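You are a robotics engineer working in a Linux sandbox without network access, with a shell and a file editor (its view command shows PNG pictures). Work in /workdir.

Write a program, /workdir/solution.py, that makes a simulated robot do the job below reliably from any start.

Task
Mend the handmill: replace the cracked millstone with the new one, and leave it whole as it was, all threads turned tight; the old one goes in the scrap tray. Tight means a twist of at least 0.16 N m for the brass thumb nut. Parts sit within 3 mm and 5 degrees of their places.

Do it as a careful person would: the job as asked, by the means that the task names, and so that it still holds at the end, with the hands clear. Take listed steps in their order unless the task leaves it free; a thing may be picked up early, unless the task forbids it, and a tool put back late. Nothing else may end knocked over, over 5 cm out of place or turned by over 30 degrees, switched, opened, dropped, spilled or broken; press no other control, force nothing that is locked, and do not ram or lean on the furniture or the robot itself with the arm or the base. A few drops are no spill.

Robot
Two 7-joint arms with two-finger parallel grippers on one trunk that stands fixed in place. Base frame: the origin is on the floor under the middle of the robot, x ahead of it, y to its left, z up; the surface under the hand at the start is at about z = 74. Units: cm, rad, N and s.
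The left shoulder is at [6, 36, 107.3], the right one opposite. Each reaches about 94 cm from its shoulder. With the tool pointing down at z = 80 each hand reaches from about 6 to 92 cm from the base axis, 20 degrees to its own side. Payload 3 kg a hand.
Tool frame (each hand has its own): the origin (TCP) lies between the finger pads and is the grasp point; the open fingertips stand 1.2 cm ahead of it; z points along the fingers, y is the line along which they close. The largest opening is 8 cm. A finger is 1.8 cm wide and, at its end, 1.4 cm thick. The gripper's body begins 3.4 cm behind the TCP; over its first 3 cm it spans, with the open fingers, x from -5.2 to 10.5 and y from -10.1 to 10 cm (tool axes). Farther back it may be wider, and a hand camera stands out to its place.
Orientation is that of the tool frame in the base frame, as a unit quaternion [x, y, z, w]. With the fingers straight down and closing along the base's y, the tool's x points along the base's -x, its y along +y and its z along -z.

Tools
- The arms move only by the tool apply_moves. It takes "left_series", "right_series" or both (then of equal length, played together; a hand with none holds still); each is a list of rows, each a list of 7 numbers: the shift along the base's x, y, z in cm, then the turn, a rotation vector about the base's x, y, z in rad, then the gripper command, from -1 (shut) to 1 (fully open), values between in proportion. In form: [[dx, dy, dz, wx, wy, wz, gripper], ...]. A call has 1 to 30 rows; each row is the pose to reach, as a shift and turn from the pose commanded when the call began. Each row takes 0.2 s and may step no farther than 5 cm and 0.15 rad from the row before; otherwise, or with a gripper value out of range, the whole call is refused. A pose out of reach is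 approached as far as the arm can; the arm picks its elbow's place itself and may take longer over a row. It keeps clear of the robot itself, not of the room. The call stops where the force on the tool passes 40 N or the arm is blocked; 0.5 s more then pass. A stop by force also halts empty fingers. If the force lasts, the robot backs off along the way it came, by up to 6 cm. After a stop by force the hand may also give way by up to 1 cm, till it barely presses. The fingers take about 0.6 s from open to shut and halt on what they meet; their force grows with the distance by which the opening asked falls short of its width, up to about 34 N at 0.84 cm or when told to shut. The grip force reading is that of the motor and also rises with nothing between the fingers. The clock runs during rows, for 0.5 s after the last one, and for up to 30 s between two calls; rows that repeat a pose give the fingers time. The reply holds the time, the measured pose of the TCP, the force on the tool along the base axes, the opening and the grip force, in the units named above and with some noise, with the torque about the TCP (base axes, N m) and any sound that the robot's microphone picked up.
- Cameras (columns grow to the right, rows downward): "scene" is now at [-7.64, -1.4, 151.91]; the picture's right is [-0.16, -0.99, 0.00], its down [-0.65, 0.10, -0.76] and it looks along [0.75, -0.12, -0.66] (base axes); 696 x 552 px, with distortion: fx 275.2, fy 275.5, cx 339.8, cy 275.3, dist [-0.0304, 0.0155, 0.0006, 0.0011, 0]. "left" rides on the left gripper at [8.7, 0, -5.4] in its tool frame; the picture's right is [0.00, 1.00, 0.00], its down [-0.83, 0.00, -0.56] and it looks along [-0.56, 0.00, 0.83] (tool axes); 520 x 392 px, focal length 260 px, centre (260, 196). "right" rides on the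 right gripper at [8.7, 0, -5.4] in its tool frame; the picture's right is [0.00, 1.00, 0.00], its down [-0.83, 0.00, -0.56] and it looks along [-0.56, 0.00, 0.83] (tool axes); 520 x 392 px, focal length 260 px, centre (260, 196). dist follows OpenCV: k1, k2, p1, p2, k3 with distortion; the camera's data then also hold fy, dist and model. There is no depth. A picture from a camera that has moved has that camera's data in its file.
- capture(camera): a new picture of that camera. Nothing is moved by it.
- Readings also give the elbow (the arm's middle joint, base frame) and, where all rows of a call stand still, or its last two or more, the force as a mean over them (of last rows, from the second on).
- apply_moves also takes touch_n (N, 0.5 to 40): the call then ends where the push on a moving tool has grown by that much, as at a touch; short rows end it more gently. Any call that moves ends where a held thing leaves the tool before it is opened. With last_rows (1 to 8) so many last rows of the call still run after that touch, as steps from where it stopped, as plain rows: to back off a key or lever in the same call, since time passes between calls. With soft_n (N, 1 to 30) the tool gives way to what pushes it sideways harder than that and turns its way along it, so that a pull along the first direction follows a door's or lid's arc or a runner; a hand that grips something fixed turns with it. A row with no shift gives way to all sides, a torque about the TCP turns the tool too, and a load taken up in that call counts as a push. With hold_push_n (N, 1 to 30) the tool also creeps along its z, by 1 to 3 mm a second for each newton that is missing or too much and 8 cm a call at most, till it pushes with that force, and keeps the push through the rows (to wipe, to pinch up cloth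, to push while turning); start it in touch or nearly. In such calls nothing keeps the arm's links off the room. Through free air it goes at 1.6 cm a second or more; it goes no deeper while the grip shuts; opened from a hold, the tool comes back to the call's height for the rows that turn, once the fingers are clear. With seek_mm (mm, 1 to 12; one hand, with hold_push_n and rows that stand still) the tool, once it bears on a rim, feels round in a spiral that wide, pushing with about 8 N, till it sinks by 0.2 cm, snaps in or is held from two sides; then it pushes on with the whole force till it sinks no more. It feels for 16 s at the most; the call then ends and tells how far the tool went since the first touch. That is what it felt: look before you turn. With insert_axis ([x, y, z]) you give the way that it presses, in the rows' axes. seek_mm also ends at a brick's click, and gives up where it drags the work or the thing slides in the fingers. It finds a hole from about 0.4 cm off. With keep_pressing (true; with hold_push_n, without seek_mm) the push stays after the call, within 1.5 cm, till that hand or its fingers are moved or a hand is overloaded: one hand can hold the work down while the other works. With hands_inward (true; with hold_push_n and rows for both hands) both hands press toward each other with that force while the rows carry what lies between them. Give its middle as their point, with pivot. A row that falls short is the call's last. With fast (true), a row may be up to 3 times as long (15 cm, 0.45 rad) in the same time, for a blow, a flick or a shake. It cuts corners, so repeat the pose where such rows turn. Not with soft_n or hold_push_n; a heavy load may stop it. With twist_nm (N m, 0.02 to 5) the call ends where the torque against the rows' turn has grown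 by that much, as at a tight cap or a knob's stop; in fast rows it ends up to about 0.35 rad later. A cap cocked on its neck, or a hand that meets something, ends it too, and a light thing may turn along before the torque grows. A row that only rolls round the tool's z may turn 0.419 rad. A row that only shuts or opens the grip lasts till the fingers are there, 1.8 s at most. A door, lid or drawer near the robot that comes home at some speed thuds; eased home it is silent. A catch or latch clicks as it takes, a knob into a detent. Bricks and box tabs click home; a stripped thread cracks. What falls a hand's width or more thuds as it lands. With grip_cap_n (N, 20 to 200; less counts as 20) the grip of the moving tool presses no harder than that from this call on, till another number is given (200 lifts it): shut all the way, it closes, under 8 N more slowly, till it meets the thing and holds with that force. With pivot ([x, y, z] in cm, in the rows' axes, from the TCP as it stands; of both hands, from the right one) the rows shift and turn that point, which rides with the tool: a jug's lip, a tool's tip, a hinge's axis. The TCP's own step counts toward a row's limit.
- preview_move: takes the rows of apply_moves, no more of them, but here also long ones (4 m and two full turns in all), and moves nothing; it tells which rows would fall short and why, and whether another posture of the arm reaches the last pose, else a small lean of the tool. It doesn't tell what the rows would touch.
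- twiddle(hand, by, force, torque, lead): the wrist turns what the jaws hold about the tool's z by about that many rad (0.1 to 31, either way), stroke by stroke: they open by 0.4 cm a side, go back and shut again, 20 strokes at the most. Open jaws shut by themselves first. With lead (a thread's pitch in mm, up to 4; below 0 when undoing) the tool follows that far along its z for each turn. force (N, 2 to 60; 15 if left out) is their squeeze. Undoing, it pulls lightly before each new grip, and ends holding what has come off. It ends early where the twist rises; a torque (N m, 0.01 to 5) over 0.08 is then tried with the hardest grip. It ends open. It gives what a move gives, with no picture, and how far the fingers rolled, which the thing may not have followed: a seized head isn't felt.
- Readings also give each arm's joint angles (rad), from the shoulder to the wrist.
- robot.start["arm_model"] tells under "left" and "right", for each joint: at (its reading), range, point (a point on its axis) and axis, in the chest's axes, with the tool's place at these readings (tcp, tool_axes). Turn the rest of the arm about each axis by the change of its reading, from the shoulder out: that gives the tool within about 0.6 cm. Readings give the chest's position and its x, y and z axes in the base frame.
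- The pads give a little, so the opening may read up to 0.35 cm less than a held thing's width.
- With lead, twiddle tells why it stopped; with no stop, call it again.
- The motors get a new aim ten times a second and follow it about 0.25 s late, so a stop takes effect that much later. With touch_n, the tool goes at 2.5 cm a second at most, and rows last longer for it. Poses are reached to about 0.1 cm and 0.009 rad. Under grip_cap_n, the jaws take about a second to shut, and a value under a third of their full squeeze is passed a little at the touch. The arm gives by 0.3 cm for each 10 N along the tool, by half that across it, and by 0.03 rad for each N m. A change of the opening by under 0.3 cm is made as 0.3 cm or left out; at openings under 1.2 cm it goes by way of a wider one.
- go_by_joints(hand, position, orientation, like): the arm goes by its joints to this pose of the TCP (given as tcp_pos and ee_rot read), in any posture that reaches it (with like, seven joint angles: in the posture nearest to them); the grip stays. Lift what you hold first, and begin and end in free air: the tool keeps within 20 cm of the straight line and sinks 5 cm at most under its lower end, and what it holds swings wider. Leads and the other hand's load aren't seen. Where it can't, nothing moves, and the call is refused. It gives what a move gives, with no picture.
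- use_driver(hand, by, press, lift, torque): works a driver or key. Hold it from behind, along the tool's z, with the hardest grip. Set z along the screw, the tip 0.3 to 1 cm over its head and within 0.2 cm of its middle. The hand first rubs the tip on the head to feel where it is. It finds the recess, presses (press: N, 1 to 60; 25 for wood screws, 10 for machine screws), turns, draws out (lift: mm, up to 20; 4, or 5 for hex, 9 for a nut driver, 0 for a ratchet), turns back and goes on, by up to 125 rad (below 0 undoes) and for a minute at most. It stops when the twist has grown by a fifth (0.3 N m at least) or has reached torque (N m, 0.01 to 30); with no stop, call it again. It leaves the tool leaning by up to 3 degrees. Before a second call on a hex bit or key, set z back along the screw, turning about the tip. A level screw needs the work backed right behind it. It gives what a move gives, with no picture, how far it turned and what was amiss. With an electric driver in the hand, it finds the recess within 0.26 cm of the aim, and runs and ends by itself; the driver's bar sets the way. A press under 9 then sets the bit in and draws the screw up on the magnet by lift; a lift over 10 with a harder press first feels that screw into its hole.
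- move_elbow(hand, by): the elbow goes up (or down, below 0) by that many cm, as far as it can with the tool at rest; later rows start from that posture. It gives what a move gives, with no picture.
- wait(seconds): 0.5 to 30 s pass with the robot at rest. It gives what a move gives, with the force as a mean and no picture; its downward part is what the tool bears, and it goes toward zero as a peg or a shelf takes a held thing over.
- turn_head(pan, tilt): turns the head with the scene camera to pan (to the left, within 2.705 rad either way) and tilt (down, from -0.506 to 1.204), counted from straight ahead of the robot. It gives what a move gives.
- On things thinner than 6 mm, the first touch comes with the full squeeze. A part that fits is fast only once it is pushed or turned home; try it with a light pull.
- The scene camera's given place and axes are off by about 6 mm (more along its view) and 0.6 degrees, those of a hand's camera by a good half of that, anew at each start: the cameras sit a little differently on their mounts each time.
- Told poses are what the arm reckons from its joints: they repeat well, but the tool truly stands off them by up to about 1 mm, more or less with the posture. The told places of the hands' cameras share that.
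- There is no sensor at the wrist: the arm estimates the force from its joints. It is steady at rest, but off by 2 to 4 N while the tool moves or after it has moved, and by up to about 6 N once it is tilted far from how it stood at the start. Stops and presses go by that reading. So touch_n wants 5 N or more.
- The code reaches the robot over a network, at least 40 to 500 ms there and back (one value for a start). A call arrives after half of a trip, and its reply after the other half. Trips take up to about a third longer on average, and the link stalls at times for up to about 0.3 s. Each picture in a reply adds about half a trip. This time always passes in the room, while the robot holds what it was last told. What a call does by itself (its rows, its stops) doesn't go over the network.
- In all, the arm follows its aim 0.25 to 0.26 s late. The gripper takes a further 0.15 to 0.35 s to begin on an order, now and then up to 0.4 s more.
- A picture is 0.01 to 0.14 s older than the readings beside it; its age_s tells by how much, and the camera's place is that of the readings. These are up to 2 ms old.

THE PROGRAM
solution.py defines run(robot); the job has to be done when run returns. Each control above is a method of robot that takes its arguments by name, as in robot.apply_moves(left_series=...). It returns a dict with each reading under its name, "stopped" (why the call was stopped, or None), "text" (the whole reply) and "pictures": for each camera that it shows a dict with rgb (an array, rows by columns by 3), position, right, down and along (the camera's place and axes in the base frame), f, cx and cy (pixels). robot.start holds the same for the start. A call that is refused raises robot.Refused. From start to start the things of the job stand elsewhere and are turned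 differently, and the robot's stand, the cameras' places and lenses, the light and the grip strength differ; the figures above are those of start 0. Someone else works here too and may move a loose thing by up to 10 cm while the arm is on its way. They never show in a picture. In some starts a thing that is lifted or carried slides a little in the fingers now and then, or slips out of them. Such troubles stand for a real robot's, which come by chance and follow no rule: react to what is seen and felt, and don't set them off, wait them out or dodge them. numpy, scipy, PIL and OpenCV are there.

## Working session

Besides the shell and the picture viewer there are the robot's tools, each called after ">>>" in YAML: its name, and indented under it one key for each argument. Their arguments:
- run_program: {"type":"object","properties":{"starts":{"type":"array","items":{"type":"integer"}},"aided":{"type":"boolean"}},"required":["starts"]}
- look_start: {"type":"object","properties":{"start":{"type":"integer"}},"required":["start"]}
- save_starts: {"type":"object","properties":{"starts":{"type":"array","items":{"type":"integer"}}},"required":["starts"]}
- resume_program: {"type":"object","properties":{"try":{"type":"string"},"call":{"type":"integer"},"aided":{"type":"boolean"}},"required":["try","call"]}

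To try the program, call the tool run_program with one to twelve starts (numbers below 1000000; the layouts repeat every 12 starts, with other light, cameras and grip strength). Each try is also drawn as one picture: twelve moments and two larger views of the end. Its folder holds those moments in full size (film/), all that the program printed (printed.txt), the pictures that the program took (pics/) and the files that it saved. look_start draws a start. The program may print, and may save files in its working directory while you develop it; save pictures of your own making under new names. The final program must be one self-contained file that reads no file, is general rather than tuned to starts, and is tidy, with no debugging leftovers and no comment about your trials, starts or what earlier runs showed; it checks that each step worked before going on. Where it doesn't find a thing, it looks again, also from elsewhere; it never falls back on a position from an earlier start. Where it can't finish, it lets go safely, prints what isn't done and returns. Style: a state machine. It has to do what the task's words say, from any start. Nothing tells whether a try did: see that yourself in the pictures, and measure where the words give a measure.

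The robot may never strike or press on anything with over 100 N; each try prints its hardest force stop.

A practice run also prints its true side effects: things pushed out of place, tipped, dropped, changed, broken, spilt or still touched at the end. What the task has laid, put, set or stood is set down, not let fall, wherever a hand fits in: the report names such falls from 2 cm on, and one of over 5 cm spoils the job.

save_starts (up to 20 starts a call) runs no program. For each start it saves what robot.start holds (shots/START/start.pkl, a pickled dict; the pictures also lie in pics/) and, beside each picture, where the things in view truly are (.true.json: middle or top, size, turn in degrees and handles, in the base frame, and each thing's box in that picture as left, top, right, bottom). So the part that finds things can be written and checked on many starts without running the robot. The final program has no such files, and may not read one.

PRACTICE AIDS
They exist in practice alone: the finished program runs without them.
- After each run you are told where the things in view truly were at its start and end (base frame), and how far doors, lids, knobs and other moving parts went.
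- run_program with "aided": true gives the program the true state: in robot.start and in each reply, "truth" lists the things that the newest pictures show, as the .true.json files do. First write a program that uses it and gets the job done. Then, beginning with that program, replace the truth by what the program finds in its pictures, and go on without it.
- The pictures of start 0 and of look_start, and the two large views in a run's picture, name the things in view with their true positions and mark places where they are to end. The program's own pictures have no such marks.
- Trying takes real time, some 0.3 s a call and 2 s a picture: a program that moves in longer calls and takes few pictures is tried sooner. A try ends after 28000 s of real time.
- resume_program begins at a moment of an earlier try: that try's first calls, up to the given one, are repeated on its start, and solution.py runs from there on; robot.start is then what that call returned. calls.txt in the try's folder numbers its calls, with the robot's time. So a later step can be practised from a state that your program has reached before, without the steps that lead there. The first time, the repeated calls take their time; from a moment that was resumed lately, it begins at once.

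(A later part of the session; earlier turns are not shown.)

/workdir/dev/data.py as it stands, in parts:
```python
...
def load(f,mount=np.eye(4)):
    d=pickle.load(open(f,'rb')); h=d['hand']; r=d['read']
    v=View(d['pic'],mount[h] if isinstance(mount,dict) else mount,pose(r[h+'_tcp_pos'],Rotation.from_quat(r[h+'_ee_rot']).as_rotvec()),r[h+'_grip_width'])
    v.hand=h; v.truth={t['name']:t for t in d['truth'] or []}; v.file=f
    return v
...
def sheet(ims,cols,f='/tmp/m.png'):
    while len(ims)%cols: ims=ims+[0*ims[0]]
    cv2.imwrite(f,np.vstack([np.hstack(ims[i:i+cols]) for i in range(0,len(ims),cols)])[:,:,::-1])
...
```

```bash
cd /workdir && cat dev/data.py dev/dims.py dev/lib1.py dev/aided1.py dev/events.py dev/pr.sh dev/mont.py
```

```text
import glob,pickle,time,sys
import numpy as np
np.set_printoptions(suppress=True,precision=2,linewidth=200)
for f in sorted(glob.glob('/workdir/src/[a-c]_*.py')): exec(open(f).read())
NAMES={'brass thumb nut':'NUT','tin handmill hopper':'HOPPER','wooden handmill crank':'CRANK','cracked millstone':'STONE','new millstone':'STONE','scrap tray':'TRAY'}
def truepose(t):
    sh=globals()[NAMES[t['name']]]
    return sh,level(*t['centre'],np.radians(t['yaw']))@pose(-sh.middle)
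def load(f,mount=np.eye(4)):
    d=pickle.load(open(f,'rb')); h=d['hand']; r=d['read']
    v=View(d['pic'],mount[h] if isinstance(mount,dict) else mount,pose(r[h+'_tcp_pos'],Rotation.from_quat(r[h+'_ee_rot']).as_rotvec()),r[h+'_grip_width'])
    v.hand=h; v.truth={t['name']:t for t in d['truth'] or []}; v.file=f
    return v
def overlay(v,things,scale=2,crop=None,gamma=0.7):
    im=cv2.resize((255*(v.rgb/255.)**gamma).astype(np.uint8),None,fx=scale,fy=scale,interpolation=cv2.INTER_CUBIC)
    for i,(s,T) in enumerate(things):
        _,px,_=v.outline(s,T,things[:i]+things[i+1:])
        for p in (px+0.5)*scale-0.5: cv2.circle(im,(int(round(p[0]*8)),int(round(p[1]*8))),6,[(0,255,0),(0,255,255),(255,0,255),(255,255,0),(0,0,255)][i%5],-1,cv2.LINE_AA,3)
    if crop: im=im[int(crop[1]*scale):int(crop[3]*scale),int(crop[0]*scale):int(crop[2]*scale)]
    return im
def sheet(ims,cols,f='/tmp/m.png'):
    while len(ims)%cols: ims=ims+[0*ims[0]]
    cv2.imwrite(f,np.vstack([np.hstack(ims[i:i+cols]) for i in range(0,len(ims),cols)])[:,:,::-1])
def whole(M): return [(FRAME,M),(STONE,M@level(0,0,5)),(CRANK,M@level(0,0,7.2)),(HOPPER,M@level(0,0,8.8)),(NUT,M@level(0,0,14.9))]
from data import *
D=dict(base=10.8,baseh=1.5,ro=9.4,ri=8.6,rh=4.2,bed=5.82,bedh=5.0,sp=0.5,sph=14.7,th=0.4,top=15.9,bolt=0.53,bp=9.2,bh=0.45,
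 disc=5.6,dh=1.95,dc=5.35,boss=2.3,eye=1.7,fo=3.3,fi=2.37,fh=1.35,aw=1.06,ae=9.2,hr=1.0,hx=8.,hs=6.95,ht=0.6,
 nb=1.35,neck=2.1,nh=1.6,fl=1.4,rim=4.2,rimh=4.4,caph=4.6,b0=1.8,b1=3.92,sl=0.9,s0=2.35,sb=0.55,wl=3.1,w0=2.4,w1=3.4,
 col=0.75,ch=0.5,nr=1.55,nbore=0.4,tx=9.0,ty=8.0,tw=0.3,thh=2.6,tb=0.3,tf=0.6)
def drum(radius,z0,z1,hole=None,at=(0,0)):
    r0,r1=np.broadcast_to(radius,2); a=np.linspace(0,2*np.pi,48,endpoint=False); c=np.c_[np.cos(a),np.sin(a),0*a]
    return Prism(r0*c+(*at,z0),r1*c+(*at,z1),hole)
def bore(r,a,b): return drum(r,a-.005,b+.005)
def slab(x,y,z0,z1,hole=None):
    x0,x1=np.broadcast_to(x,2);y0,y1=np.broadcast_to(y,2);c=np.array([(-1,-1,0),(1,-1,0),(1,1,0),(-1,1,0.)])
    return Prism(c*(x0,y0,0)+z0*UP,c*(x1,y1,0)+z1*UP,hole)
def build(d):
    g=type('g',(),d); eye=bore(g.eye,0,4.4); fun=bore((g.b0,g.b1),g.fl,g.caph); nb=bore(g.nb,0,g.fl); nh=bore(g.nbore,0,1.7)
    return dict(FRAME=Shape(slab(g.base,g.base,0,g.baseh),drum(g.ro,g.baseh,g.rh,bore(g.ri,g.baseh,g.rh)),drum(g.bed,g.baseh,g.bedh),drum(g.sp,5,g.sph),drum(g.th,g.sph,g.top),*[drum(g.bolt,g.baseh,g.baseh+g.bh,at=(x,y)) for x in(-g.bp,g.bp) for y in(-g.bp,g.bp)]),
    STONE=Shape(drum(g.disc,0,g.dh,eye),drum((g.disc,g.dc),g.dh,2.2,eye),slab(g.boss,g.boss,2.2,4.4,eye)),
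    CRANK=Shape(slab(g.fo,g.fo,0,g.fh,slab(g.fi,g.fi,-.005,g.fh+.005)),block(g.fo,g.ae,-g.aw,g.aw,0,g.fh),drum(g.hr,g.fh,g.hs,at=(g.hx,0)),drum((g.hr,g.ht),g.hs,7.5,at=(g.hx,0))),
    HOPPER=Shape(drum(1.65,0,0.6,nb),drum(g.neck,0.6,g.fl,nb),drum((g.nh+0.5,g.rim),g.fl,g.rimh,fun),drum((g.rim,g.b1+0.01),g.rimh,g.caph,fun),drum(g.sl,g.s0,6.0,bore(g.sb,g.s0,6)),slab((2.4,g.wl),0.1,2.4,g.w1)),
    NUT=Shape(drum(g.col,0,g.ch,nh),drum(g.nr,g.ch,1.7,nh)),
    TRAY=Shape(slab((g.tx-g.tb,g.tx),(g.ty-g.tb,g.ty),0,g.thh,slab((g.tx-g.tf,g.tx-0.3),(g.ty-g.tf,g.ty-0.3),0.4,g.thh+.005))))
def allp(sh): return list(dict.fromkeys(q for p in sh.pieces for q in (p,p.hole) if q is not None))
def verts(sh): return np.vstack([np.vstack([q.bottom,q.top]) for q in allp(sh)])
def edgeidx(sh,eye):
    I=[];J=[];o=0
    for q in allp(sh):
            n=len(q.bottom);i=np.arange(n); f=q.normals[:-2]@eye>q.offsets[:-2]; u=i[(f!=np.roll(f,1))|(n==4)]
            I+=[o+i,o+n+i,o+u];J+=[o+(i+1)%n,o+n+(i+1)%n,o+n+u];o+=2*n
    return np.concatenate(I),np.concatenate(J)
if __name__=='__main__':
  runs=['007_start7','008_start0','008_start1','008_start2','008_start4','008_start5']
  data=[];cams={}
  for r in runs:
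    fs=sorted(glob.glob(f'../runs/{r}/[0-9]*.pkl'))
    c=pickle.load(open(f'../runs/{r}/log.pkl','rb'))[0][3]['truth']; c=[t for t in c if 'nut' in t['name']][0]['centre']; M=level(c[0],c[1],74,-np.pi/2)
    for h in('left','right'):
        vs=[v for v in map(load,[f for f in fs if 'cal' in f]) if v.hand==h]
        x,s=fit(vs,lambda x:(whole(M),pose(x[:3],x[3:])),[.4,.4,.8]+[.008]*3,[8,6,4,2,1,0.7]); cams[r,h]=np.r_[x,0]
    for f in fs:
        tag=f.split('_')[-1][:-4]
        if tag not in('cal','hopper','crank','old','new','fitted','find','end','parked'): continue
        v=load(f); th=[('FRAME',M)]
        for n,t in v.truth.items():
            if n in NAMES and t['tilt']==0:
                T=truepose(t)[1]
                if norm(T[:2,3]-M[:2,3])<0.5:
                    z={'STONE':5,'CRANK':7.2,'HOPPER':8.8,'NUT':14.87}[NAMES[n]]
                    if tag in('fitted','end'): T[2,3]=74+z
                    else: T=M@level(0,0,z)
                elif abs(T[2,3]-74)<0.2: T[2,3]=74
                th.append((NAMES[n],T))
        data.append((r,v,th,v.f))
  if len(sys.argv)>1: data=data[int(sys.argv[1])::2]
  keys=list(D); ck=list(cams); nd=len(keys)
  for blur in [3,2,1.5,1,1,1,0.7,0.7,0.7,0.7]:
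    S=build(D); V={k:verts(s) for k,s in S.items()}; dV={k:[] for k in S}
    for key in keys:
        S2=build({**D,key:D[key]+1e-3})
        for k in S: dV[k].append((verts(S2[k])-V[k]))
    N=nd+7*len(ck); A=np.zeros((N,N)); b=np.zeros(N); sup=[]
    for r,v,th,f0 in data:
        c=cams[r,v.hand]; v.camera=v.told@pose(c[:3],c[3:6]); v.f=f0*(1+c[6]); eye=v.camera[:3,3]; o=nd+7*ck.index((r,v.hand))
        for k,T in th:
            e=apply(inverse(T),eye); I,Jx=edgeidx(S[k],e); L=np.r_[0,np.cumsum(norm(V[k][Jx]-V[k][I]))]; sp=4*norm(e)/v.f; s=np.arange(sp/2,L[-1],sp); i=np.searchsorted(L,s)-1; t=((s-L[i])/(L[i+1]-L[i]))[:,None]; I,Jx=I[i],Jx[i]
            P=V[k][I]*(1-t)+V[k][Jx]*t; W=apply(T,P); seen=v.covers(W)
            for k2,T2 in th: seen[seen]=~S[k2].hides(apply(inverse(T2),eye),apply(inverse(T2),W[seen]))
            seen[seen]=~v.fingers.hides(apply(inverse(v.tool),eye),apply(inverse(v.tool),W[seen]))
            if seen.sum()<10: continue
            I,Jx,t,P,W=I[seen],Jx[seen],t[seen],P[seen],W[seen]; px=v.project(W); run=unit(v.project(apply(T,P+0.01*unit(V[k][Jx]-V[k][I])))-px); n=run[:,::-1]*(-1,1)
            J=np.zeros((len(P),N))
            for j,d in enumerate(dV[k]):
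                if d.any(): J[:,j]=((v.project(apply(T,P+d[I]*(1-t)+d[Jx]*t))-px)*n).sum(1)/1e-3
            for j in range(6):
                c2=c.copy(); c2[j]+=1e-4; J[:,o+j]=((v.project(W,v.told@pose(c2[:3],c2[3:6]))-px)*n).sum(1)/1e-4
            J[:,o+6]=((px-v.centre)*n).sum(1)
            off,st=v.crossings(px,n,int(3*blur+2)); w=st*np.exp(-.5*(off/blur)**2); sup.append(w.max(1)); w/=w.sum(1,keepdims=True)+.3
            A+=J.T*w.sum(1)@J; b+=J.T@(w*off).sum(1)
    pr=np.r_[np.ones(nd)*200,np.tile([10,10,5,1e4,1e4,1e4,1e4],len(ck))]
    dx=1.3*np.linalg.solve(A+np.diag(pr),b)
    for j,k in enumerate(keys): D[k]+=dx[j]
    for j,k in enumerate(ck): cams[k]=cams[k]+dx[nd+7*j:nd+7*j+7]
  print(np.concatenate(sup).mean())
  print({k:round(float(x),2) for k,x in D.items()})
  for k,c in cams.items(): print(k,c[:3],c[3:6]*57.3,'f%% %.2f'%(c[6]*100))
  pickle.dump((D,cams),open('dims.pkl','wb'))
import numpy as np, cv2, pickle, time
from scipy.spatial.transform import Rotation as Rot
DOWN = Rot.from_quat([0,1,0,0])
def attitude(yaw=0., lean=0.):
    return Rot.from_rotvec([0,0,yaw])*Rot.from_rotvec([0,lean,0])*DOWN
def wrap(a,p=2*np.pi): return (a+p/2)%p-p/2
LOG=[]
class Link:
    def __init__(s, robot):
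        s.r=robot; s.last=dict(robot.start); s.n=0; s.T={}; s.note(robot.start)
    def note(s,o):
        for t in o.get('truth') or []: s.T[t['name']]=t
    def call(s, name, **k):
        o=getattr(s.r,name)(**k); s.n+=1
        s.last.update(o); s.note(o)
        extra=[l for l in o['text'].split('\n') if not l.startswith(('left','right','chest','head','t:','taken','stops so far'))]
        if extra: print('   #',s.n,name,[e[:150] for e in extra])
        LOG.append((s.n,name,k,{a:b for a,b in o.items() if a!='pictures'}))
        return o
class Arm:
    def __init__(s,link,h):
        s.l=link; s.h=h; s.side=1 if h=='left' else -1; s.g=1. if s.width>7.5 or link.last[h+'_gripper_force']<5 else -1.; s.shoulder=np.array([6,36*s.side,107.3]); s.resync()
    def read(s,k): return s.l.last[s.h+'_'+k]
    @property
    def pos(s): return np.array(s.read('tcp_pos'))
    @property
    def rot(s): return Rot.from_quat(s.read('ee_rot'))
    @property
    def width(s): return s.read('grip_width')
    @property
    def force(s): return np.array(s.read('contact_force'))
    def heading(s,p): return np.arctan2(p[1]-s.shoulder[1],p[0]-s.shoulder[0])
    def resync(s):
        s.p=s.pos; s.R=s.rot
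        y=s.R.apply([0,1,0]); a=np.arctan2(-y[0],y[1]); est=s.heading(s.p)+s.side*s.read('joint angles')[6]
        s.yaw=est+wrap(a-est); z=Rot.from_rotvec([0,0,-s.yaw]).apply(s.R.apply([0,0,1])); s.lean=np.arctan2(-z[0],-z[2])
    def margin(s,p,yaw,lean):
        z=attitude(yaw,lean).apply([0,0,1]); d=np.array(p)-20.7*z-s.shoulder; a=d@z
        return 71.9-np.hypot(a,np.linalg.norm(d-a*z)-8.8)
    def rows(s,rows,**k):
        return s.l.call('apply_moves',**{s.h+'_series':[[float(x) for x in r] for r in rows]},**k)
    def go(s,p=None,yaw=None,lean=None,w=None,step=4.5,fine=False,**k):
        if w is not None: s.g=w/4-1
        p=s.p if p is None else np.array(p,float); yaw=s.yaw if yaw is None else yaw; lean=s.lean if lean is None else lean
        p0,y0,l0=s.p,s.yaw,s.lean
        roll=np.linalg.norm(p-p0)<1e-6 and abs(lean)+abs(l0)<1e-6
        n=int(max(1,np.ceil(np.linalg.norm(p-p0)/step),np.ceil(np.hypot(yaw-y0,lean-l0)/(0.4 if roll else 0.125))))
        m=30 if abs(yaw-y0)<3 else (7 if roll else 22)
        for i in range(0,n,m):
            rows=[]
            for j in range(i,min(n,i+m)):
                t=(j+1)/n; q=p0+(p-p0)*t; y=y0+(yaw-y0)*t; l=l0+(lean-l0)*t; R=attitude(y,l)
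                rows.append([*(q-s.p),*(R*s.R.inv()).as_rotvec(),s.g])
            o=s.rows(rows,**k); s.p,s.yaw,s.lean,s.R=q,y,l,R
            if o['stopped']:
                if 'as much as was asked' in o['stopped'] and abs(yaw-y0)+abs(lean-l0)<1e-6:
                    u=(p-p0)/np.linalg.norm(p-p0); s.p=p0+u*((s.pos-p0)@u)
                else: s.resync()
                return o
        e=p-s.pos
        if np.linalg.norm(e)>0.5: print('   SHORT',s.h,e.round(2),s.read('joint angles')); s.resync()
        elif fine:
            for i in range(3):
                e=p-s.pos
                if np.linalg.norm(e)<0.06: break
                s.rows([[*e,0,0,0,s.g]])
            print('   fine',i,(p-s.pos).round(2),(s.rot*s.R.inv()).as_rotvec().round(3))
        return o
    def to_z(s,z,**k): return s.go([s.p[0],s.p[1],z],**k)
    def grip(s,w,**k):
        s.g=w/4-1; return s.rows([[0,0,0,0,0,0,s.g]],**k)
    def snap(s,name):
        o=s.l.call('capture',camera=s.h); p=o['pictures'][s.h]
        pickle.dump({'pic':p,'hand':s.h,'truth':o.get('truth'),'read':{k:v for k,v in s.l.last.items() if k not in('pictures','arm_model')}},open('%03d_%s.pkl'%(s.l.n,name),'wb'))
        return p
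    def show(s,tag='',n=None):
        t=s.l.T.get(n,{})
        print(s.l.n,tag,'t',s.l.last['t'],s.pos,'yaw %.2f'%s.yaw,'F',s.force,'T',s.read('ft_torque'),'w',s.width,s.read('gripper_force'),'|',t.get('centre'),t.get('yaw'),t.get('tilt'))
NUT,HOP,CRK,OLD,NEW='brass thumb nut','tin handmill hopper','wooden handmill crank','cracked millstone','new millstone'
def P(xy,z): return np.array([xy[0],xy[1],z])
def U(a): return np.array([np.cos(a),np.sin(a),0])
LEAN=0.6
np.set_printoptions(suppress=True)
def run(robot):
    try: main(robot)
    finally: pickle.dump(LOG,open('log.pkl','wb'))
def main(robot):
    l=Link(robot); L=Arm(l,'left'); R=Arm(l,'right'); T=l.T
    def home(a): a.to_z(max(a.p[2],100)) if a.margin(P(a.p,100),a.yaw,a.lean)>0.3 else 0; a.go([52,32*a.side,113],0,0,w=8)
    for a in (L,R): home(a); a.snap('survey')
    c=P(T[NUT]['centre'],0)
    M=L if c[1]>2 else R
    for a in ((R,L) if M is L else (L,R)):
        hd=a.heading(c)
        for dy,lean,z in [(np.pi-0.3,0.6,99),(np.pi/2,0,97),(0,0,96)][::-1]:
            yaw=hd-a.side*dy; p=P(c,z)-U(hd)*(4 if lean else 0)
            while a.margin(p,yaw,lean)<1.5: p-=U(hd)*0.5
            a.go(p,yaw,lean); a.snap('cal')
        if a is not M: home(a)
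    obst=[(T[NEW]['centre'],6),(T['scrap']['top'],12),(c,15)]
    def spot(a,r):
        best=None
        for x in np.arange(c[0]-8,85,1.):
            for y in np.arange(-55,55,1.):
                if abs(y-c[1])>55 or a.margin([x,y,78],0,0)<4: continue
                cl=min(np.hypot(x-o[0],y-o[1])-rr for o,rr in obst)-r
                sc=min(cl,7)*5-np.hypot(x-c[0],y-c[1])
                if best is None or sc>best[0]: best=(sc,np.array([x,y,0]))
        obst.append((best[1],r)); return best[1]
    class Lost(Exception): pass
    def chk(a,n,tag):
        a.snap(tag); a.show(tag,n)
        if a.width<0.8:
            l.call('wait',seconds=2); a.to_z(100); a.snap('lost'); a.show('LOST',n); home(a); a.snap('lost'); a.show('LOST',n); raise Lost
    def put(a,p,z,n,w,yaw=None):
        a.go(P(p,a.p[2]),yaw,step=2.5); chk(a,n,'carried'); a.to_z(z+1); chk(a,n,'low'); a.to_z(z-1,step=0.2,touch_n=6); a.grip(w); a.to_z(z+6); a.snap('parked'); a.show('parked',n); a.to_z(96)
    def lower(a,n,z0,z1):
        a.to_z(z0,fine=True); chk(a,n,'over')
        o=a.to_z(z1-0.5,step=0.3,touch_n=8); a.snap('in'); a.show('in',n)
    try:
        a=M; hd=a.heading(c); lo,hi=sorted([hd+a.side*1.75,hd-a.side*3.35])
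        a.go(P(c,94),(lo+hi)/2,0,w=4.6); a.go(yaw=lo); a.to_z(90.1,fine=True); z=90.1
        for i in range(12):
            a.grip(0); a.show('grip',NUT)
            n=13; dz=0.125*(hi-lo)/2/np.pi
            try: a.rows([[0,0,dz*(j+1)/n,0,0,(hi-lo)*(j+1)/n,-1] for j in range(n)]); a.p=a.p+[0,0,dz]; a.yaw=hi; a.R=attitude(hi)
            except robot.Refused as e:
                print('REF',e); a.go(yaw=hi); a.to_z(z+dz)
            z+=dz; a.show('turned',NUT)
            if i>=5:
                o=a.to_z(z+0.5,step=0.125,touch_n=6); a.show('pull',NUT)
                if not o['stopped']: break
                a.to_z(z)
            a.grip(4.2); a.go(yaw=lo)
        a.to_z(93); chk(a,NUT,'lifted'); s1=spot(a,2); put(a,s1,75.25,NUT,5,a.heading(s1))
        a.go(P(c,94),0,w=3.5); a.snap('hopper'); a.to_z(88.2,fine=True); a.grip(0); chk(a,HOP,'grip'); a.to_z(97,step=1.5); chk(a,HOP,'lifted')
        s2=spot(a,4.5); put(a,s2,79.4,HOP,3.5)
        hp=c+[0,-8,0]
        a=max((L,R),key=lambda a:a.margin(P(hp,98),0,0)+(1.5 if a is M else 0)); K=a
        if a is not M: home(M)
        a.go(P(hp,94),0,w=4); a.snap('crank'); a.to_z(87.4,fine=True); a.grip(0); chk(a,CRK,'grip'); a.to_z(97.5,step=1.5); chk(a,CRK,'lifted')
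        s3=spot(a,7); put(a,s3+[0,-5,0],80.2,CRK,4)
        if a is not R: home(a)
        a=R; a.go(P(c,97)-[5,0,0],np.pi,LEAN,w=7); a.snap('old'); a.go(P(c,93)-[0.6,0,0]); a.go(P(c,90)-[0.6,0,0]);a.snap('old')
        a.to_z(82.9,touch_n=8); a.show('at',OLD); a.grip(0); chk(a,OLD,'grip'); a.to_z(95.5,step=1); chk(a,OLD,'lifted')
        put(a,P(T['scrap']['top'],0)-[0.6,0,0],78.3,OLD,7); home(a)
        a=L; a.snap('survey'); s=T[NEW]; hd=a.heading(s['centre'])
        ys=[y for y in np.radians(s['yaw'])+np.arange(-6,6)*np.pi/2 if -3.5<y-hd<1.9]
        y=max(ys,key=lambda y:a.margin(P(s['centre'],78),y,LEAN))
        a.go(P(s['centre'],96)+3*U(y),y,LEAN,w=7.5); a.snap('new'); a.to_z(85); a.snap('new'); a.show('new',NEW); s=T[NEW]; y+=wrap(np.radians(s['yaw'])-y,np.pi/2)
        a.go(P(s['centre'],82)+0.6*U(y),y); a.snap('new'); a.to_z(77.9,touch_n=8); a.grip(0); chk(a,NEW,'grip'); a.to_z(95.5); chk(a,NEW,'lifted')
        a.go(P(c,95.5)-[0.6,0,0],-np.pi); chk(a,NEW,'carried'); a.go(a.p+P(c-T[NEW]['centre'],0))
        lower(a,NEW,94.6,82.9); a.grip(7); a.to_z(93); a.go(P(c,97)-[5,0,0]); a.snap('fitted'); a.show('fitted',NEW)
        if K is not a: home(a)
        a=K; a.go(P(s3,96),0,0,w=5); a.snap('find'); t=T[CRK]; y=np.radians(t['yaw']); g=P(t['centre'],0)+5.05*U(y); y=wrap(y+np.pi/2)
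        a.go(P(g,85),y); a.snap('find'); a.show('find',CRK); a.to_z(80.2,fine=True); a.grip(0); chk(a,CRK,'grip'); a.to_z(97.5); chk(a,CRK,'lifted'); a.go(P(hp,97.5),0); chk(a,CRK,'carried')
        a.go(yaw=a.yaw+wrap(np.radians(T[NEW]['yaw']-T[CRK]['yaw']),np.pi/2)); a.snap('carried'); a.go(a.p+P(c+[0,-3,0]-T[CRK]['centre'],0))
        lower(a,CRK,90.2,87.4); a.grip(4); a.to_z(95); a.snap('fitted'); a.show('fitted',CRK)
        if M is not a: home(a)
        a=M; a.go(P(s2,96),0,0,w=4); a.snap('find'); t=T[HOP]; y=wrap(np.radians(t['yaw'])+np.pi/2,np.pi)
        a.go(P(t['centre'],84),y); a.snap('find'); a.show('find',HOP); a.to_z(79.4,fine=True); a.grip(0); chk(a,HOP,'grip'); a.to_z(97); chk(a,HOP,'lifted'); a.go(P(c,97),0); chk(a,HOP,'carried')
        lower(a,HOP,96,88.2); a.grip(3.5); a.to_z(95); a.snap('fitted'); a.show('fitted',HOP)
        a.go(P(s1,95),0,0,w=5); a.snap('find'); t=T[NUT]
        a.go(P(t['centre'],80)); a.snap('find'); a.show('find',NUT); a.to_z(75.35,fine=True); a.grip(0); chk(a,NUT,'grip'); a.to_z(93); chk(a,NUT,'lifted'); a.go(P(c,93),0); a.go(yaw=hi); chk(a,NUT,'carried')
        a.to_z(92,fine=True); a.to_z(90,step=0.1,touch_n=6); chk(a,NUT,'in')
        z=a.pos[2]-0.08; a.to_z(z)
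        for i in range(6):
            n=13; dz=-0.125*(hi-lo)/2/np.pi
            o=a.rows([[0,0,dz*(j+1)/n,0,0,-(hi-lo)*(j+1)/n,-1] for j in range(n)]); a.p=a.p+[0,0,dz]; a.yaw=lo; a.R=attitude(lo); z+=dz; a.show('screw',NUT)
            if i<1:
                o=a.to_z(z+0.6,step=0.125,touch_n=6); a.show('pull %s'%bool(o['stopped']),NUT); a.to_z(z)
            a.grip(4.2)
            if i==0: z+=0.08; a.to_z(z)
            a.go(yaw=hi); a.grip(0)
        for i in range(2):
            l.call('twiddle',hand=a.h,by=16 if i==0 else 0.5,force=25,torque=0.3,lead=1.25); a.resync(); a.snap('tight'); a.show('twiddled',NUT); print(T[HOP])
        a.grip(5); a.to_z(95); a.snap('end'); home(a)
    except Lost: pass
import sys,pickle,numpy as np
from scipy.spatial.transform import Rotation as Rot
np.set_printoptions(suppress=True,precision=1)
def wrap(a): return (a+180)%360-180
for D in sys.argv[1:]:
    print('==',D)
    L=pickle.load(open(D+'/log.pkl','rb')); prev={}
    for n,name,k,o in L:
        if 'left_tcp_pos' not in o: continue
        st=o.get('stopped')
        if st and 'as much as was asked' not in st and 'torque asked' not in st: print(' ',n,'STOP',st[:90])
        for l in o['text'].split('\n'):
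            if l.startswith('heard'): print(' ',n,l)
        for t in o.get('truth') or []:
            if 'centre' not in t: continue
            c=np.array(t['centre']); held=None
            for h in('left','right'):
                p=np.array(o[h+'_tcp_pos']); R=Rot.from_quat(o[h+'_ee_rot'])
                lim={'brass':(1.5,3.1),'tin':(4.5,1.8),'woode':(7.5,2.0),'new':(3.5,4.6),'crack':(3.5,4.6)}.get(t['name'].split()[0][:5])
                if lim and np.linalg.norm(c-p)<lim[0] and abs(o[h+'_grip_width']-lim[1])<0.15 and o[h+'_gripper_force']>10:
                    y=R.apply([0,1,0]); yaw=np.degrees(np.arctan2(-y[0],y[1]))
                    held=(h,Rot.from_euler('z',-yaw,degrees=True).apply(c-p),wrap(t['yaw']-yaw))
            q=prev.get(t['name']); prev[t['name']]=(n,t,held)
            if not q: continue
            nm=t['name'].split()[-1] if 'stone' not in t['name'] else t['name'].split()[0]
            if held and q[2]:
                d=held[1]-q[2][1]; dy=wrap(held[2]-q[2][2]); dt=t['tilt']-q[1]['tilt']
                if np.linalg.norm(d)>0.2 or abs(dy)>2.5 or abs(dt)>1: print(' ',n,nm,'slid',d,'yaw %.0f'%dy,'tilt',t['tilt'],'from',q[1]['centre'],'to',t['centre'])
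            elif not held and not q[2] or q[2]:
                if np.linalg.norm(c-q[1]['centre'])>0.5 or abs(t['tilt']-q[1]['tilt'])>3: print(' ',q[0],n,nm,'MOVED' if not q[2] else 'LEFT',q[1]['centre'],q[1]['yaw'],'->',t['centre'],t['yaw'],'tilt',t['tilt'],'L',np.array(o['left_tcp_pos']).round(),'R',np.array(o['right_tcp_pos']).round())
#!/bin/bash
grep -v "as much as was asked" $1/out.txt | sed 's/  */ /g' | cut -c1-${2:-190}
import sys
from PIL import Image, ImageDraw
def mont(files,out,cols=2,scale=1.0,crop=None):
    ims=[Image.open(f).convert('RGB') for f in files]
    if crop: ims=[i.crop(crop) for i in ims]
    w=int(max(i.width for i in ims)*scale);h=int(max(i.height for i in ims)*scale)
    W=Image.new('RGB',(w*cols,h*((len(ims)+cols-1)//cols)))
    for k,i in enumerate(ims):
        i=i.resize((int(i.width*scale),int(i.height*scale)),Image.BICUBIC)
        ImageDraw.Draw(i).text((3,3),'/'.join(files[k].split('/')[-2:]),fill=(255,255,0))
        W.paste(i,(w*(k%cols),h*(k//cols)))
    W.save(out)
if __name__=='__main__':
    mont(sys.argv[3:],'/tmp/m.png',int(sys.argv[1]),float(sys.argv[2]))
```

```bash
cd /workdir && ls runs/008_start0 runs/008_start0/film | head -120 && python3 -c "
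import pickle
D,c=pickle.load(open('dev/dims.pkl','rb'))
print({k:round(float(x),2) for k,x in D.items()})
d=pickle.load(open('shots/0/start.pkl','rb'))
print(d.keys()); print(d['arm_model']); print({k:(v if k!='rgb' else v.shape) for k,v in d['pictures']['scene'].items()})
print(d['text'])
"; cat shots/0/pics/*scene*.true.json | head -80
```

```text
runs/008_start0:
003_survey.pkl
006_survey.pkl
008_cal.pkl
010_cal.pkl
012_cal.pkl
017_cal.pkl
019_cal.pkl
021_cal.pkl
069_lifted.pkl
072_carried.pkl
074_low.pkl
078_parked.pkl
081_hopper.pkl
086_grip.pkl
088_lifted.pkl
090_carried.pkl
092_low.pkl
096_parked.pkl
099_crank.pkl
103_grip.pkl
105_lifted.pkl
107_carried.pkl
109_low.pkl
113_parked.pkl
117_old.pkl
120_old.pkl
123_grip.pkl
125_lifted.pkl
127_carried.pkl
129_low.pkl
133_parked.pkl
138_survey.pkl
141_new.pkl
143_new.pkl
145_new.pkl
148_grip.pkl
150_lifted.pkl
152_carried.pkl
157_over.pkl
160_in.pkl
164_fitted.pkl
169_find.pkl
171_find.pkl
177_grip.pkl
179_lifted.pkl
181_carried.pkl
183_carried.pkl
186_over.pkl
188_in.pkl
191_fitted.pkl
193_find.pkl
195_find.pkl
201_grip.pkl
203_lifted.pkl
205_carried.pkl
207_over.pkl
209_in.pkl
212_fitted.pkl
214_find.pkl
216_find.pkl
222_grip.pkl
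224_lifted.pkl
228_carried.pkl
234_in.pkl
270_tight.pkl
272_tight.pkl
275_end.pkl
calls.txt
film
film.png
log.pkl
out.txt
pics
printed.txt
solution.py

runs/008_start0/film:
00_0s.png
01_23s.png
02_53s.png
03_79s.png
04_101s.png
05_128s.png
06_161s.png
07_201s.png
08_256s.png
09_318s.png
10_394s.png
11_503s.png
{'base': 10.76, 'baseh': 1.47, 'ro': 9.4, 'ri': 8.62, 'rh': 4.19, 'bed': 5.87, 'bedh': 5.04, 'sp': 0.5, 'sph': 14.69, 'th': 0.43, 'top': 15.79, 'bolt': 0.53, 'bp': 9.21, 'bh': 0.48, 'disc': 5.6, 'dh': 1.9, 'dc': 5.5, 'boss': 2.31, 'eye': 1.69, 'fo': 3.31, 'fi': 2.37, 'fh': 1.31, 'aw': 1.07, 'ae': 9.19, 'hr': 0.99, 'hx': 8.02, 'hs': 6.92, 'ht': 0.59, 'nb': 1.38, 'neck': 2.18, 'nh': 1.31, 'fl': 1.26, 'rim': 4.21, 'rimh': 4.55, 'caph': 4.58, 'b0': 1.81, 'b1': 3.92, 'sl': 0.89, 's0': 2.34, 'sb': 0.55, 'wl': 3.08, 'w0': 2.4, 'w1': 3.36, 'col': 0.75, 'ch': 0.45, 'nr': 1.52, 'nbore': 0.4, 'tx': 8.98, 'ty': 7.96, 'tw': 0.3, 'thh': 2.48, 'tb': 0.3, 'tf': 0.68}
dict_keys(['stopped', 'text', 't', 'left_tcp_pos', 'left_ee_rot', 'left_contact_force', 'left_ft_torque', 'left_grip_width', 'left_gripper_force', 'left_joint angles', 'left_elbow', 'right_tcp_pos', 'right_ee_rot', 'right_contact_force', 'right_ft_torque', 'right_grip_width', 'right_gripper_force', 'right_joint angles', 'right_elbow', 'chest position', 'chest axes', 'head pan, tilt', 'pictures', 'arm_model'])
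{'left': {'at': [0.15429, -0.30613, 0.15167, 2.21936, 0.04835, 1.22417, 0.28292], 'range': [[-2.86234, 2.86234], [-1.72788, 1.72788], [-2.86234, 2.86234], [0.10472, 3.03687], [-2.86234, 2.86234], [-0.57596, 3.12414], [-3.64774, 2.07694]], 'point': [[6.0, 36.0, 0.0], [6.0, 36.0, 0.0], [-3.41, 37.46, 30.13], [4.08, 35.04, 32.59], [41.35, 23.8, 27.34], [41.35, 23.8, 27.34], [49.81, 21.34, 16.66]], 'axis': [[0.0, 0.0, -1.0], [0.1537, 0.9881, 0.0], [0.2978, -0.0463, -0.9535], [0.2943, 0.9546, 0.0455], [-0.9036, 0.2624, 0.3385], [0.2789, 0.9603, 0.0], [-0.0013, 0.0004, 1.0]], 'slides': [False, False, False, False, False, False, False], 'tcp': [49.83, 21.34, 6.66], 'tool_axes': [[-1.0, -0.0002, -0.0013], [-0.0002, 1.0, -0.0004], [0.0013, -0.0004, -1.0]]}, 'right': {'at': [0.0548, -0.14382, 0.06126, 2.13873, 0.0096, 1.14651, 0.111], 'range': [[-2.86234, 2.86234], [-1.72788, 1.72788], [-2.86234, 2.86234], [0.10472, 3.03687], [-2.86234, 2.86234], [-0.57596, 3.12414], [-3.64774, 2.07694]], 'point': [[6.0, -36.0, 0.0], [6.0, -36.0, 0.0], [1.48, -36.25, 31.27], [9.59, -35.3, 32.45], [47.73, -30.95, 24.16], [47.73, -30.95, 24.16], [56.48, -29.98, 13.46]], 'axis': [[0.0, 0.0, 1.0], [-0.0547, 0.9985, 0.0], [-0.143, -0.0078, 0.9897], [-0.115, 0.9933, -0.0088], [0.9056, 0.1013, -0.4118], [-0.1111, 0.9938, 0.0], [-0.0002, -0.0001, -1.0]], 'slides': [False, False, False, False, False, False, False], 'tcp': [56.47, -29.98, 3.46], 'tool_axes': [[-1.0, -0.0003, 0.0002], [-0.0003, 1.0, -0.0001], [-0.0002, -0.0001, -1.0]]}}
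{'position': array([ -7.64,  -1.4 , 151.91]), 'right': array([-0.1581, -0.9874,  0.    ]), 'down': array([-0.647 ,  0.1036, -0.7555]), 'along': array([ 0.746 , -0.1194, -0.6552]), 'f': 275.2, 'cx': 339.8, 'cy': 275.3, 'fy': 275.5, 'dist': array([-0.0304,  0.0155,  0.0006,  0.0011,  0.    ]), 'model': 'radial', 'age_s': 0.044, 'rgb': (552, 696, 3)}
t: 0.0
left_tcp_pos: [49.83, 21.33, 113.98]
left_ee_rot: [0.0, 1.0, 0.0, 0.001]
left_contact_force: [0.0, 0.0, 0.0]
left_ft_torque: [0.0, 0.0, 0.0]
left_grip_width: 7.99
left_gripper_force: 0.1
left_joint angles: [0.154, -0.305, 0.152, 2.22, 0.049, 1.223, 0.283]
left_elbow: [4.1, 35.01, 139.89]
right_tcp_pos: [56.48, -29.97, 110.76]
right_ee_rot: [0.0, 1.0, 0.0, 0.0]
right_contact_force: [0.0, 0.0, 0.0]
right_ft_torque: [0.0, 0.0, 0.0]
right_grip_width: 7.99
right_gripper_force: 0.1
right_joint angles: [0.054, -0.143, 0.061, 2.138, 0.009, 1.147, 0.112]
right_elbow: [9.6, -35.31, 139.8]
chest position: [-0.01, -0.02, 107.29]
chest axes: [[1.0, 0.0, 0.0], [0.0, 1.0, 0.0], [0.0, 0.0, 1.0]]
head pan, tilt: [-0.159, 0.714]
{"time_s": 0.0, "things": [{"name": "new millstone", "centre": [83.9, 13.8, 76.2], "size": [11.2, 11.2, 4.4], "yaw": 167.0, "tilt": 0, "foot_top_z": [74.0, 78.4], "box": [254, 270, 281, 291]}, {"name": "wooden handmill crank", "centre": [73.0, -8.0, 84.9], "size": [12.5, 6.6, 7.5], "yaw": -90.0, "tilt": 0, "foot_top_z": [81.2, 88.7], "box": [304, 264, 337, 288]}, {"name": "tin handmill hopper", "centre": [73.0, -5.0, 85.8], "size": [8.4, 8.4, 6.0], "yaw": -90.0, "tilt": 0, "foot_top_z": [82.8, 88.8], "box": [302, 263, 324, 281]}, {"name": "brass thumb nut", "centre": [73.0, -5.0, 89.7], "size": [3.2, 3.2, 1.7], "yaw": -90.0, "tilt": 0, "foot_top_z": [88.9, 90.6], "box": [308, 260, 317, 268]}, {"name": "cracked millstone",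 "centre": [73.0, -5.0, 81.2], "size": [11.2, 11.2, 4.4], "yaw": -90.0, "tilt": 0, "foot_top_z": [79.0, 83.4], "box": [299, 274, 328, 296]}, {"name": "scrap", "top": [73.4, -29.3, 74.4], "size": [17.4, 15.4], "yaw": -84.0}, {"name": "scrap tray", "centre": [73.4, -29.3, 75.3], "size": [18.0, 16.0, 2.6], "yaw": -84.0, "tilt": 0, "foot_top_z": [74.0, 76.6], "box": [347, 269, 401, 304]}]}
```

```bash
cd /workdir && python3 dev/mont.py 4 0.7 shots/{0,1,2,3,4,5,6,7,8,9,10,11}/pics/*scene*.png
```

```text
(no output)
```

View /tmp/m.png

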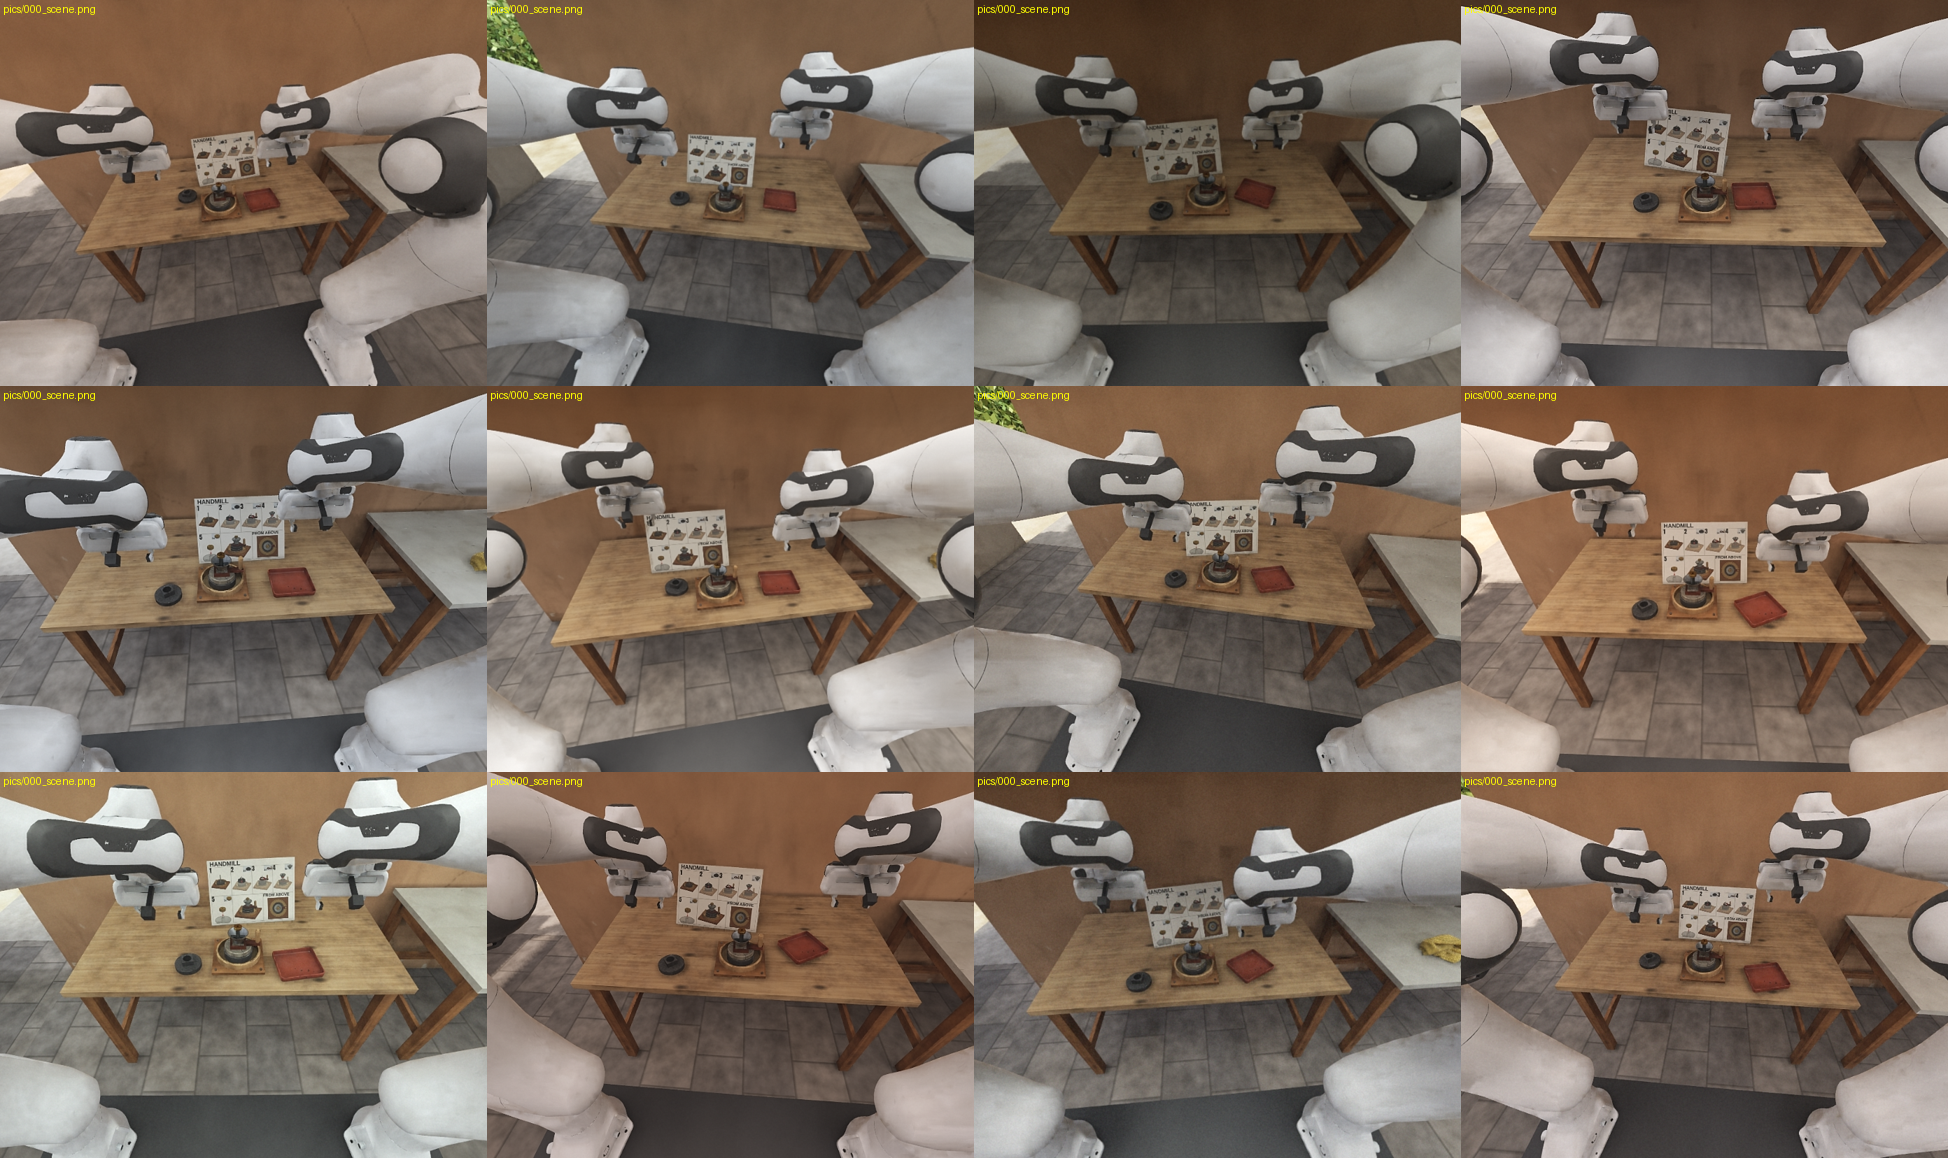

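```bash
cd /workdir/dev && cat > t3.py <<'E'
from data import *
ims=[]
for r in ['007_start7','008_start0','008_start1','008_start2','008_start4','008_start5']:
    fs=sorted(glob.glob(f'../runs/{r}/[0-9]*survey.pkl'))[:2]
    ims+=[load(f).rgb for f in fs]
sheet(ims,4)
E
python3 t3.py
```

```text
(no output)
```

View /tmp/m.png

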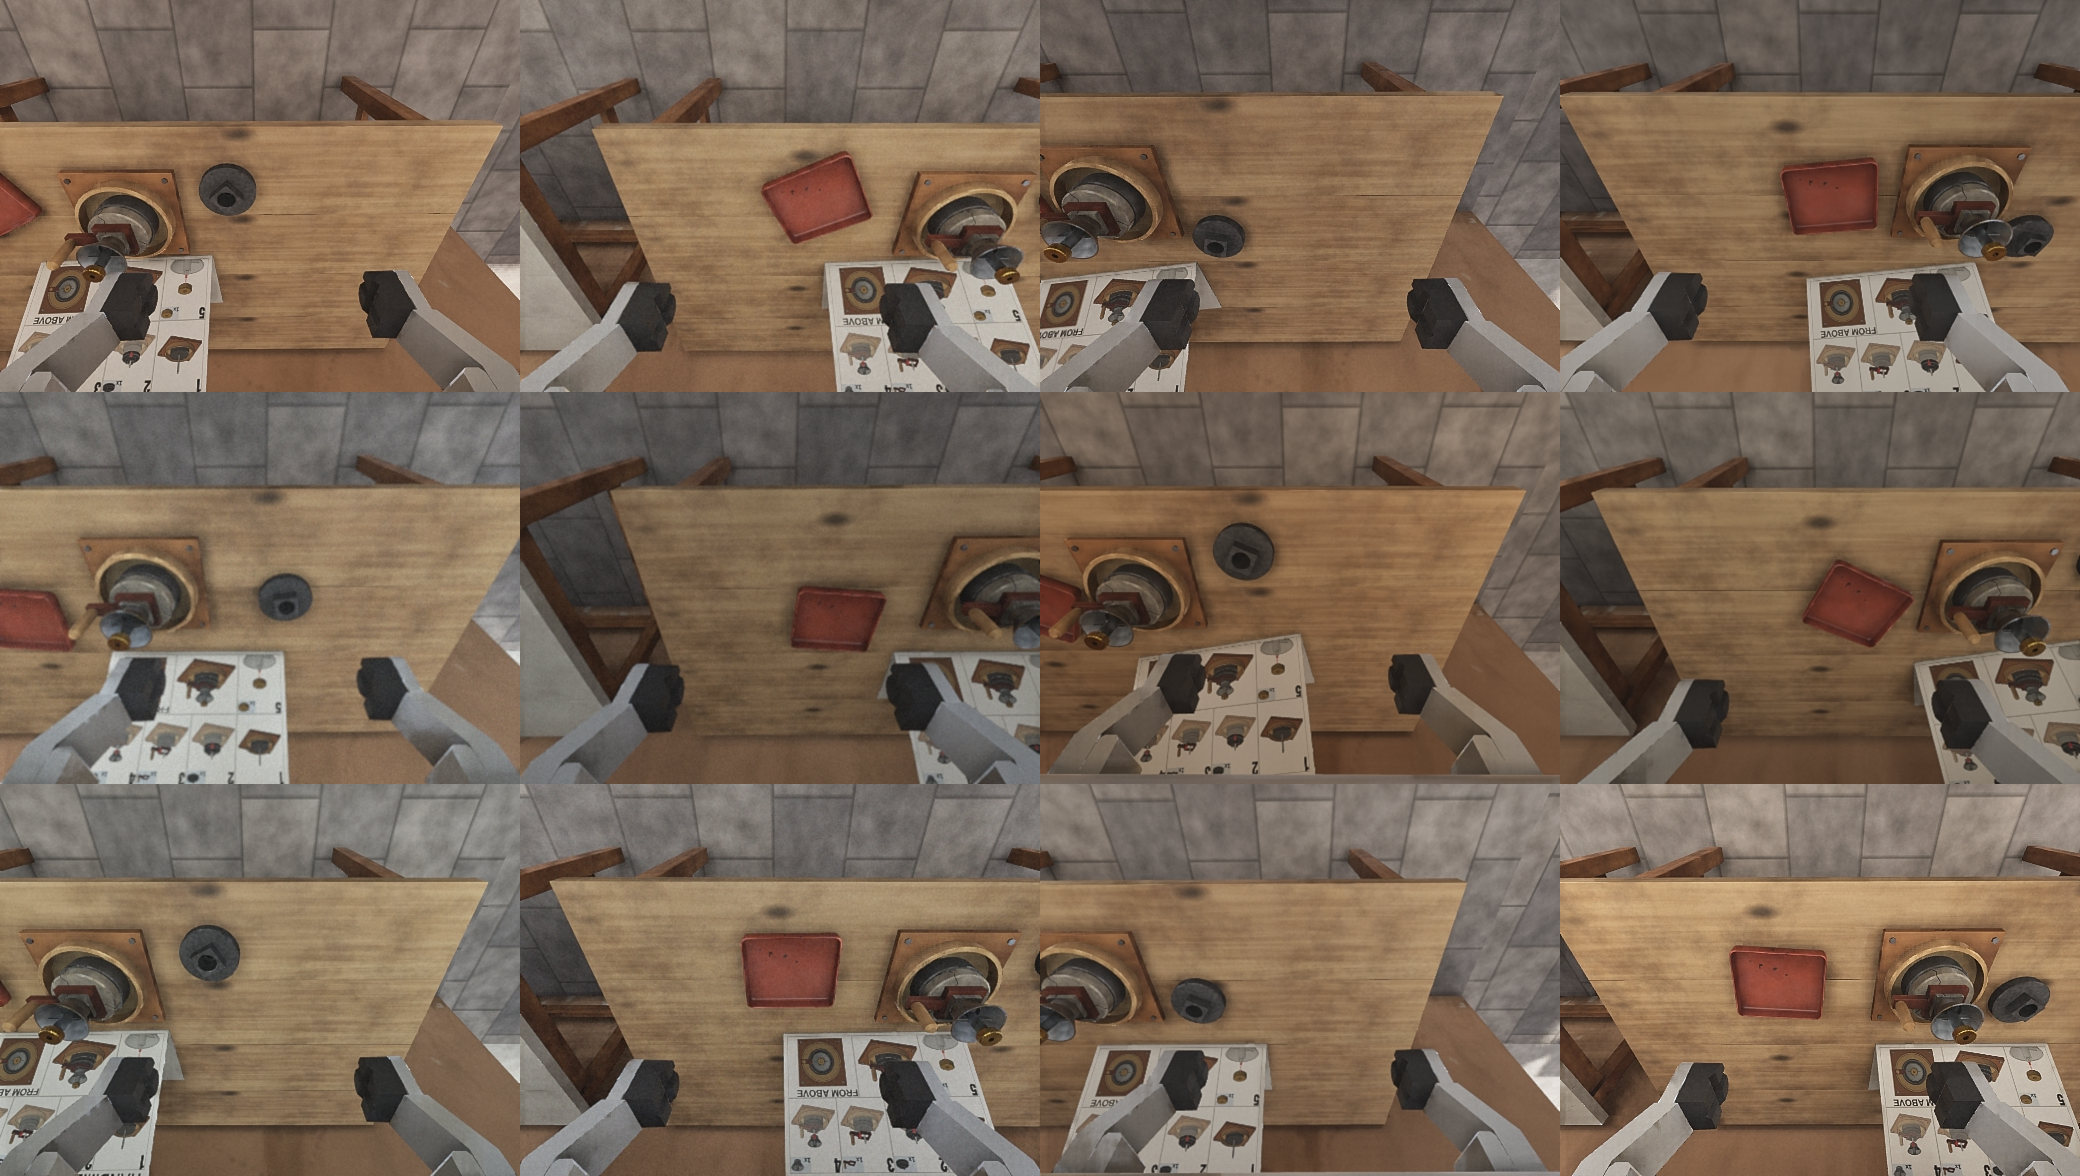

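```bash
cd /workdir/dev && cat > t3.py <<'E'
from data import *
ims=[]
for n in '008 010 012 069 074 078 081 086 088 092 099 103 105 109 120 123 125 129 145 157 164 169 186 193 207 214 228 234 270 275'.split():
    f=glob.glob(f'../runs/008_start0/{n}_*.pkl')[0]
    im=load(f).rgb.copy(); cv2.putText(im,f.split('/')[-1],(5,20),0,0.7,(255,255,0),2); ims.append(cv2.resize(im,None,fx=.65,fy=.65,interpolation=cv2.INTER_AREA))
sheet(ims,6)
E
python3 t3.py
```

```text
(no output)
```

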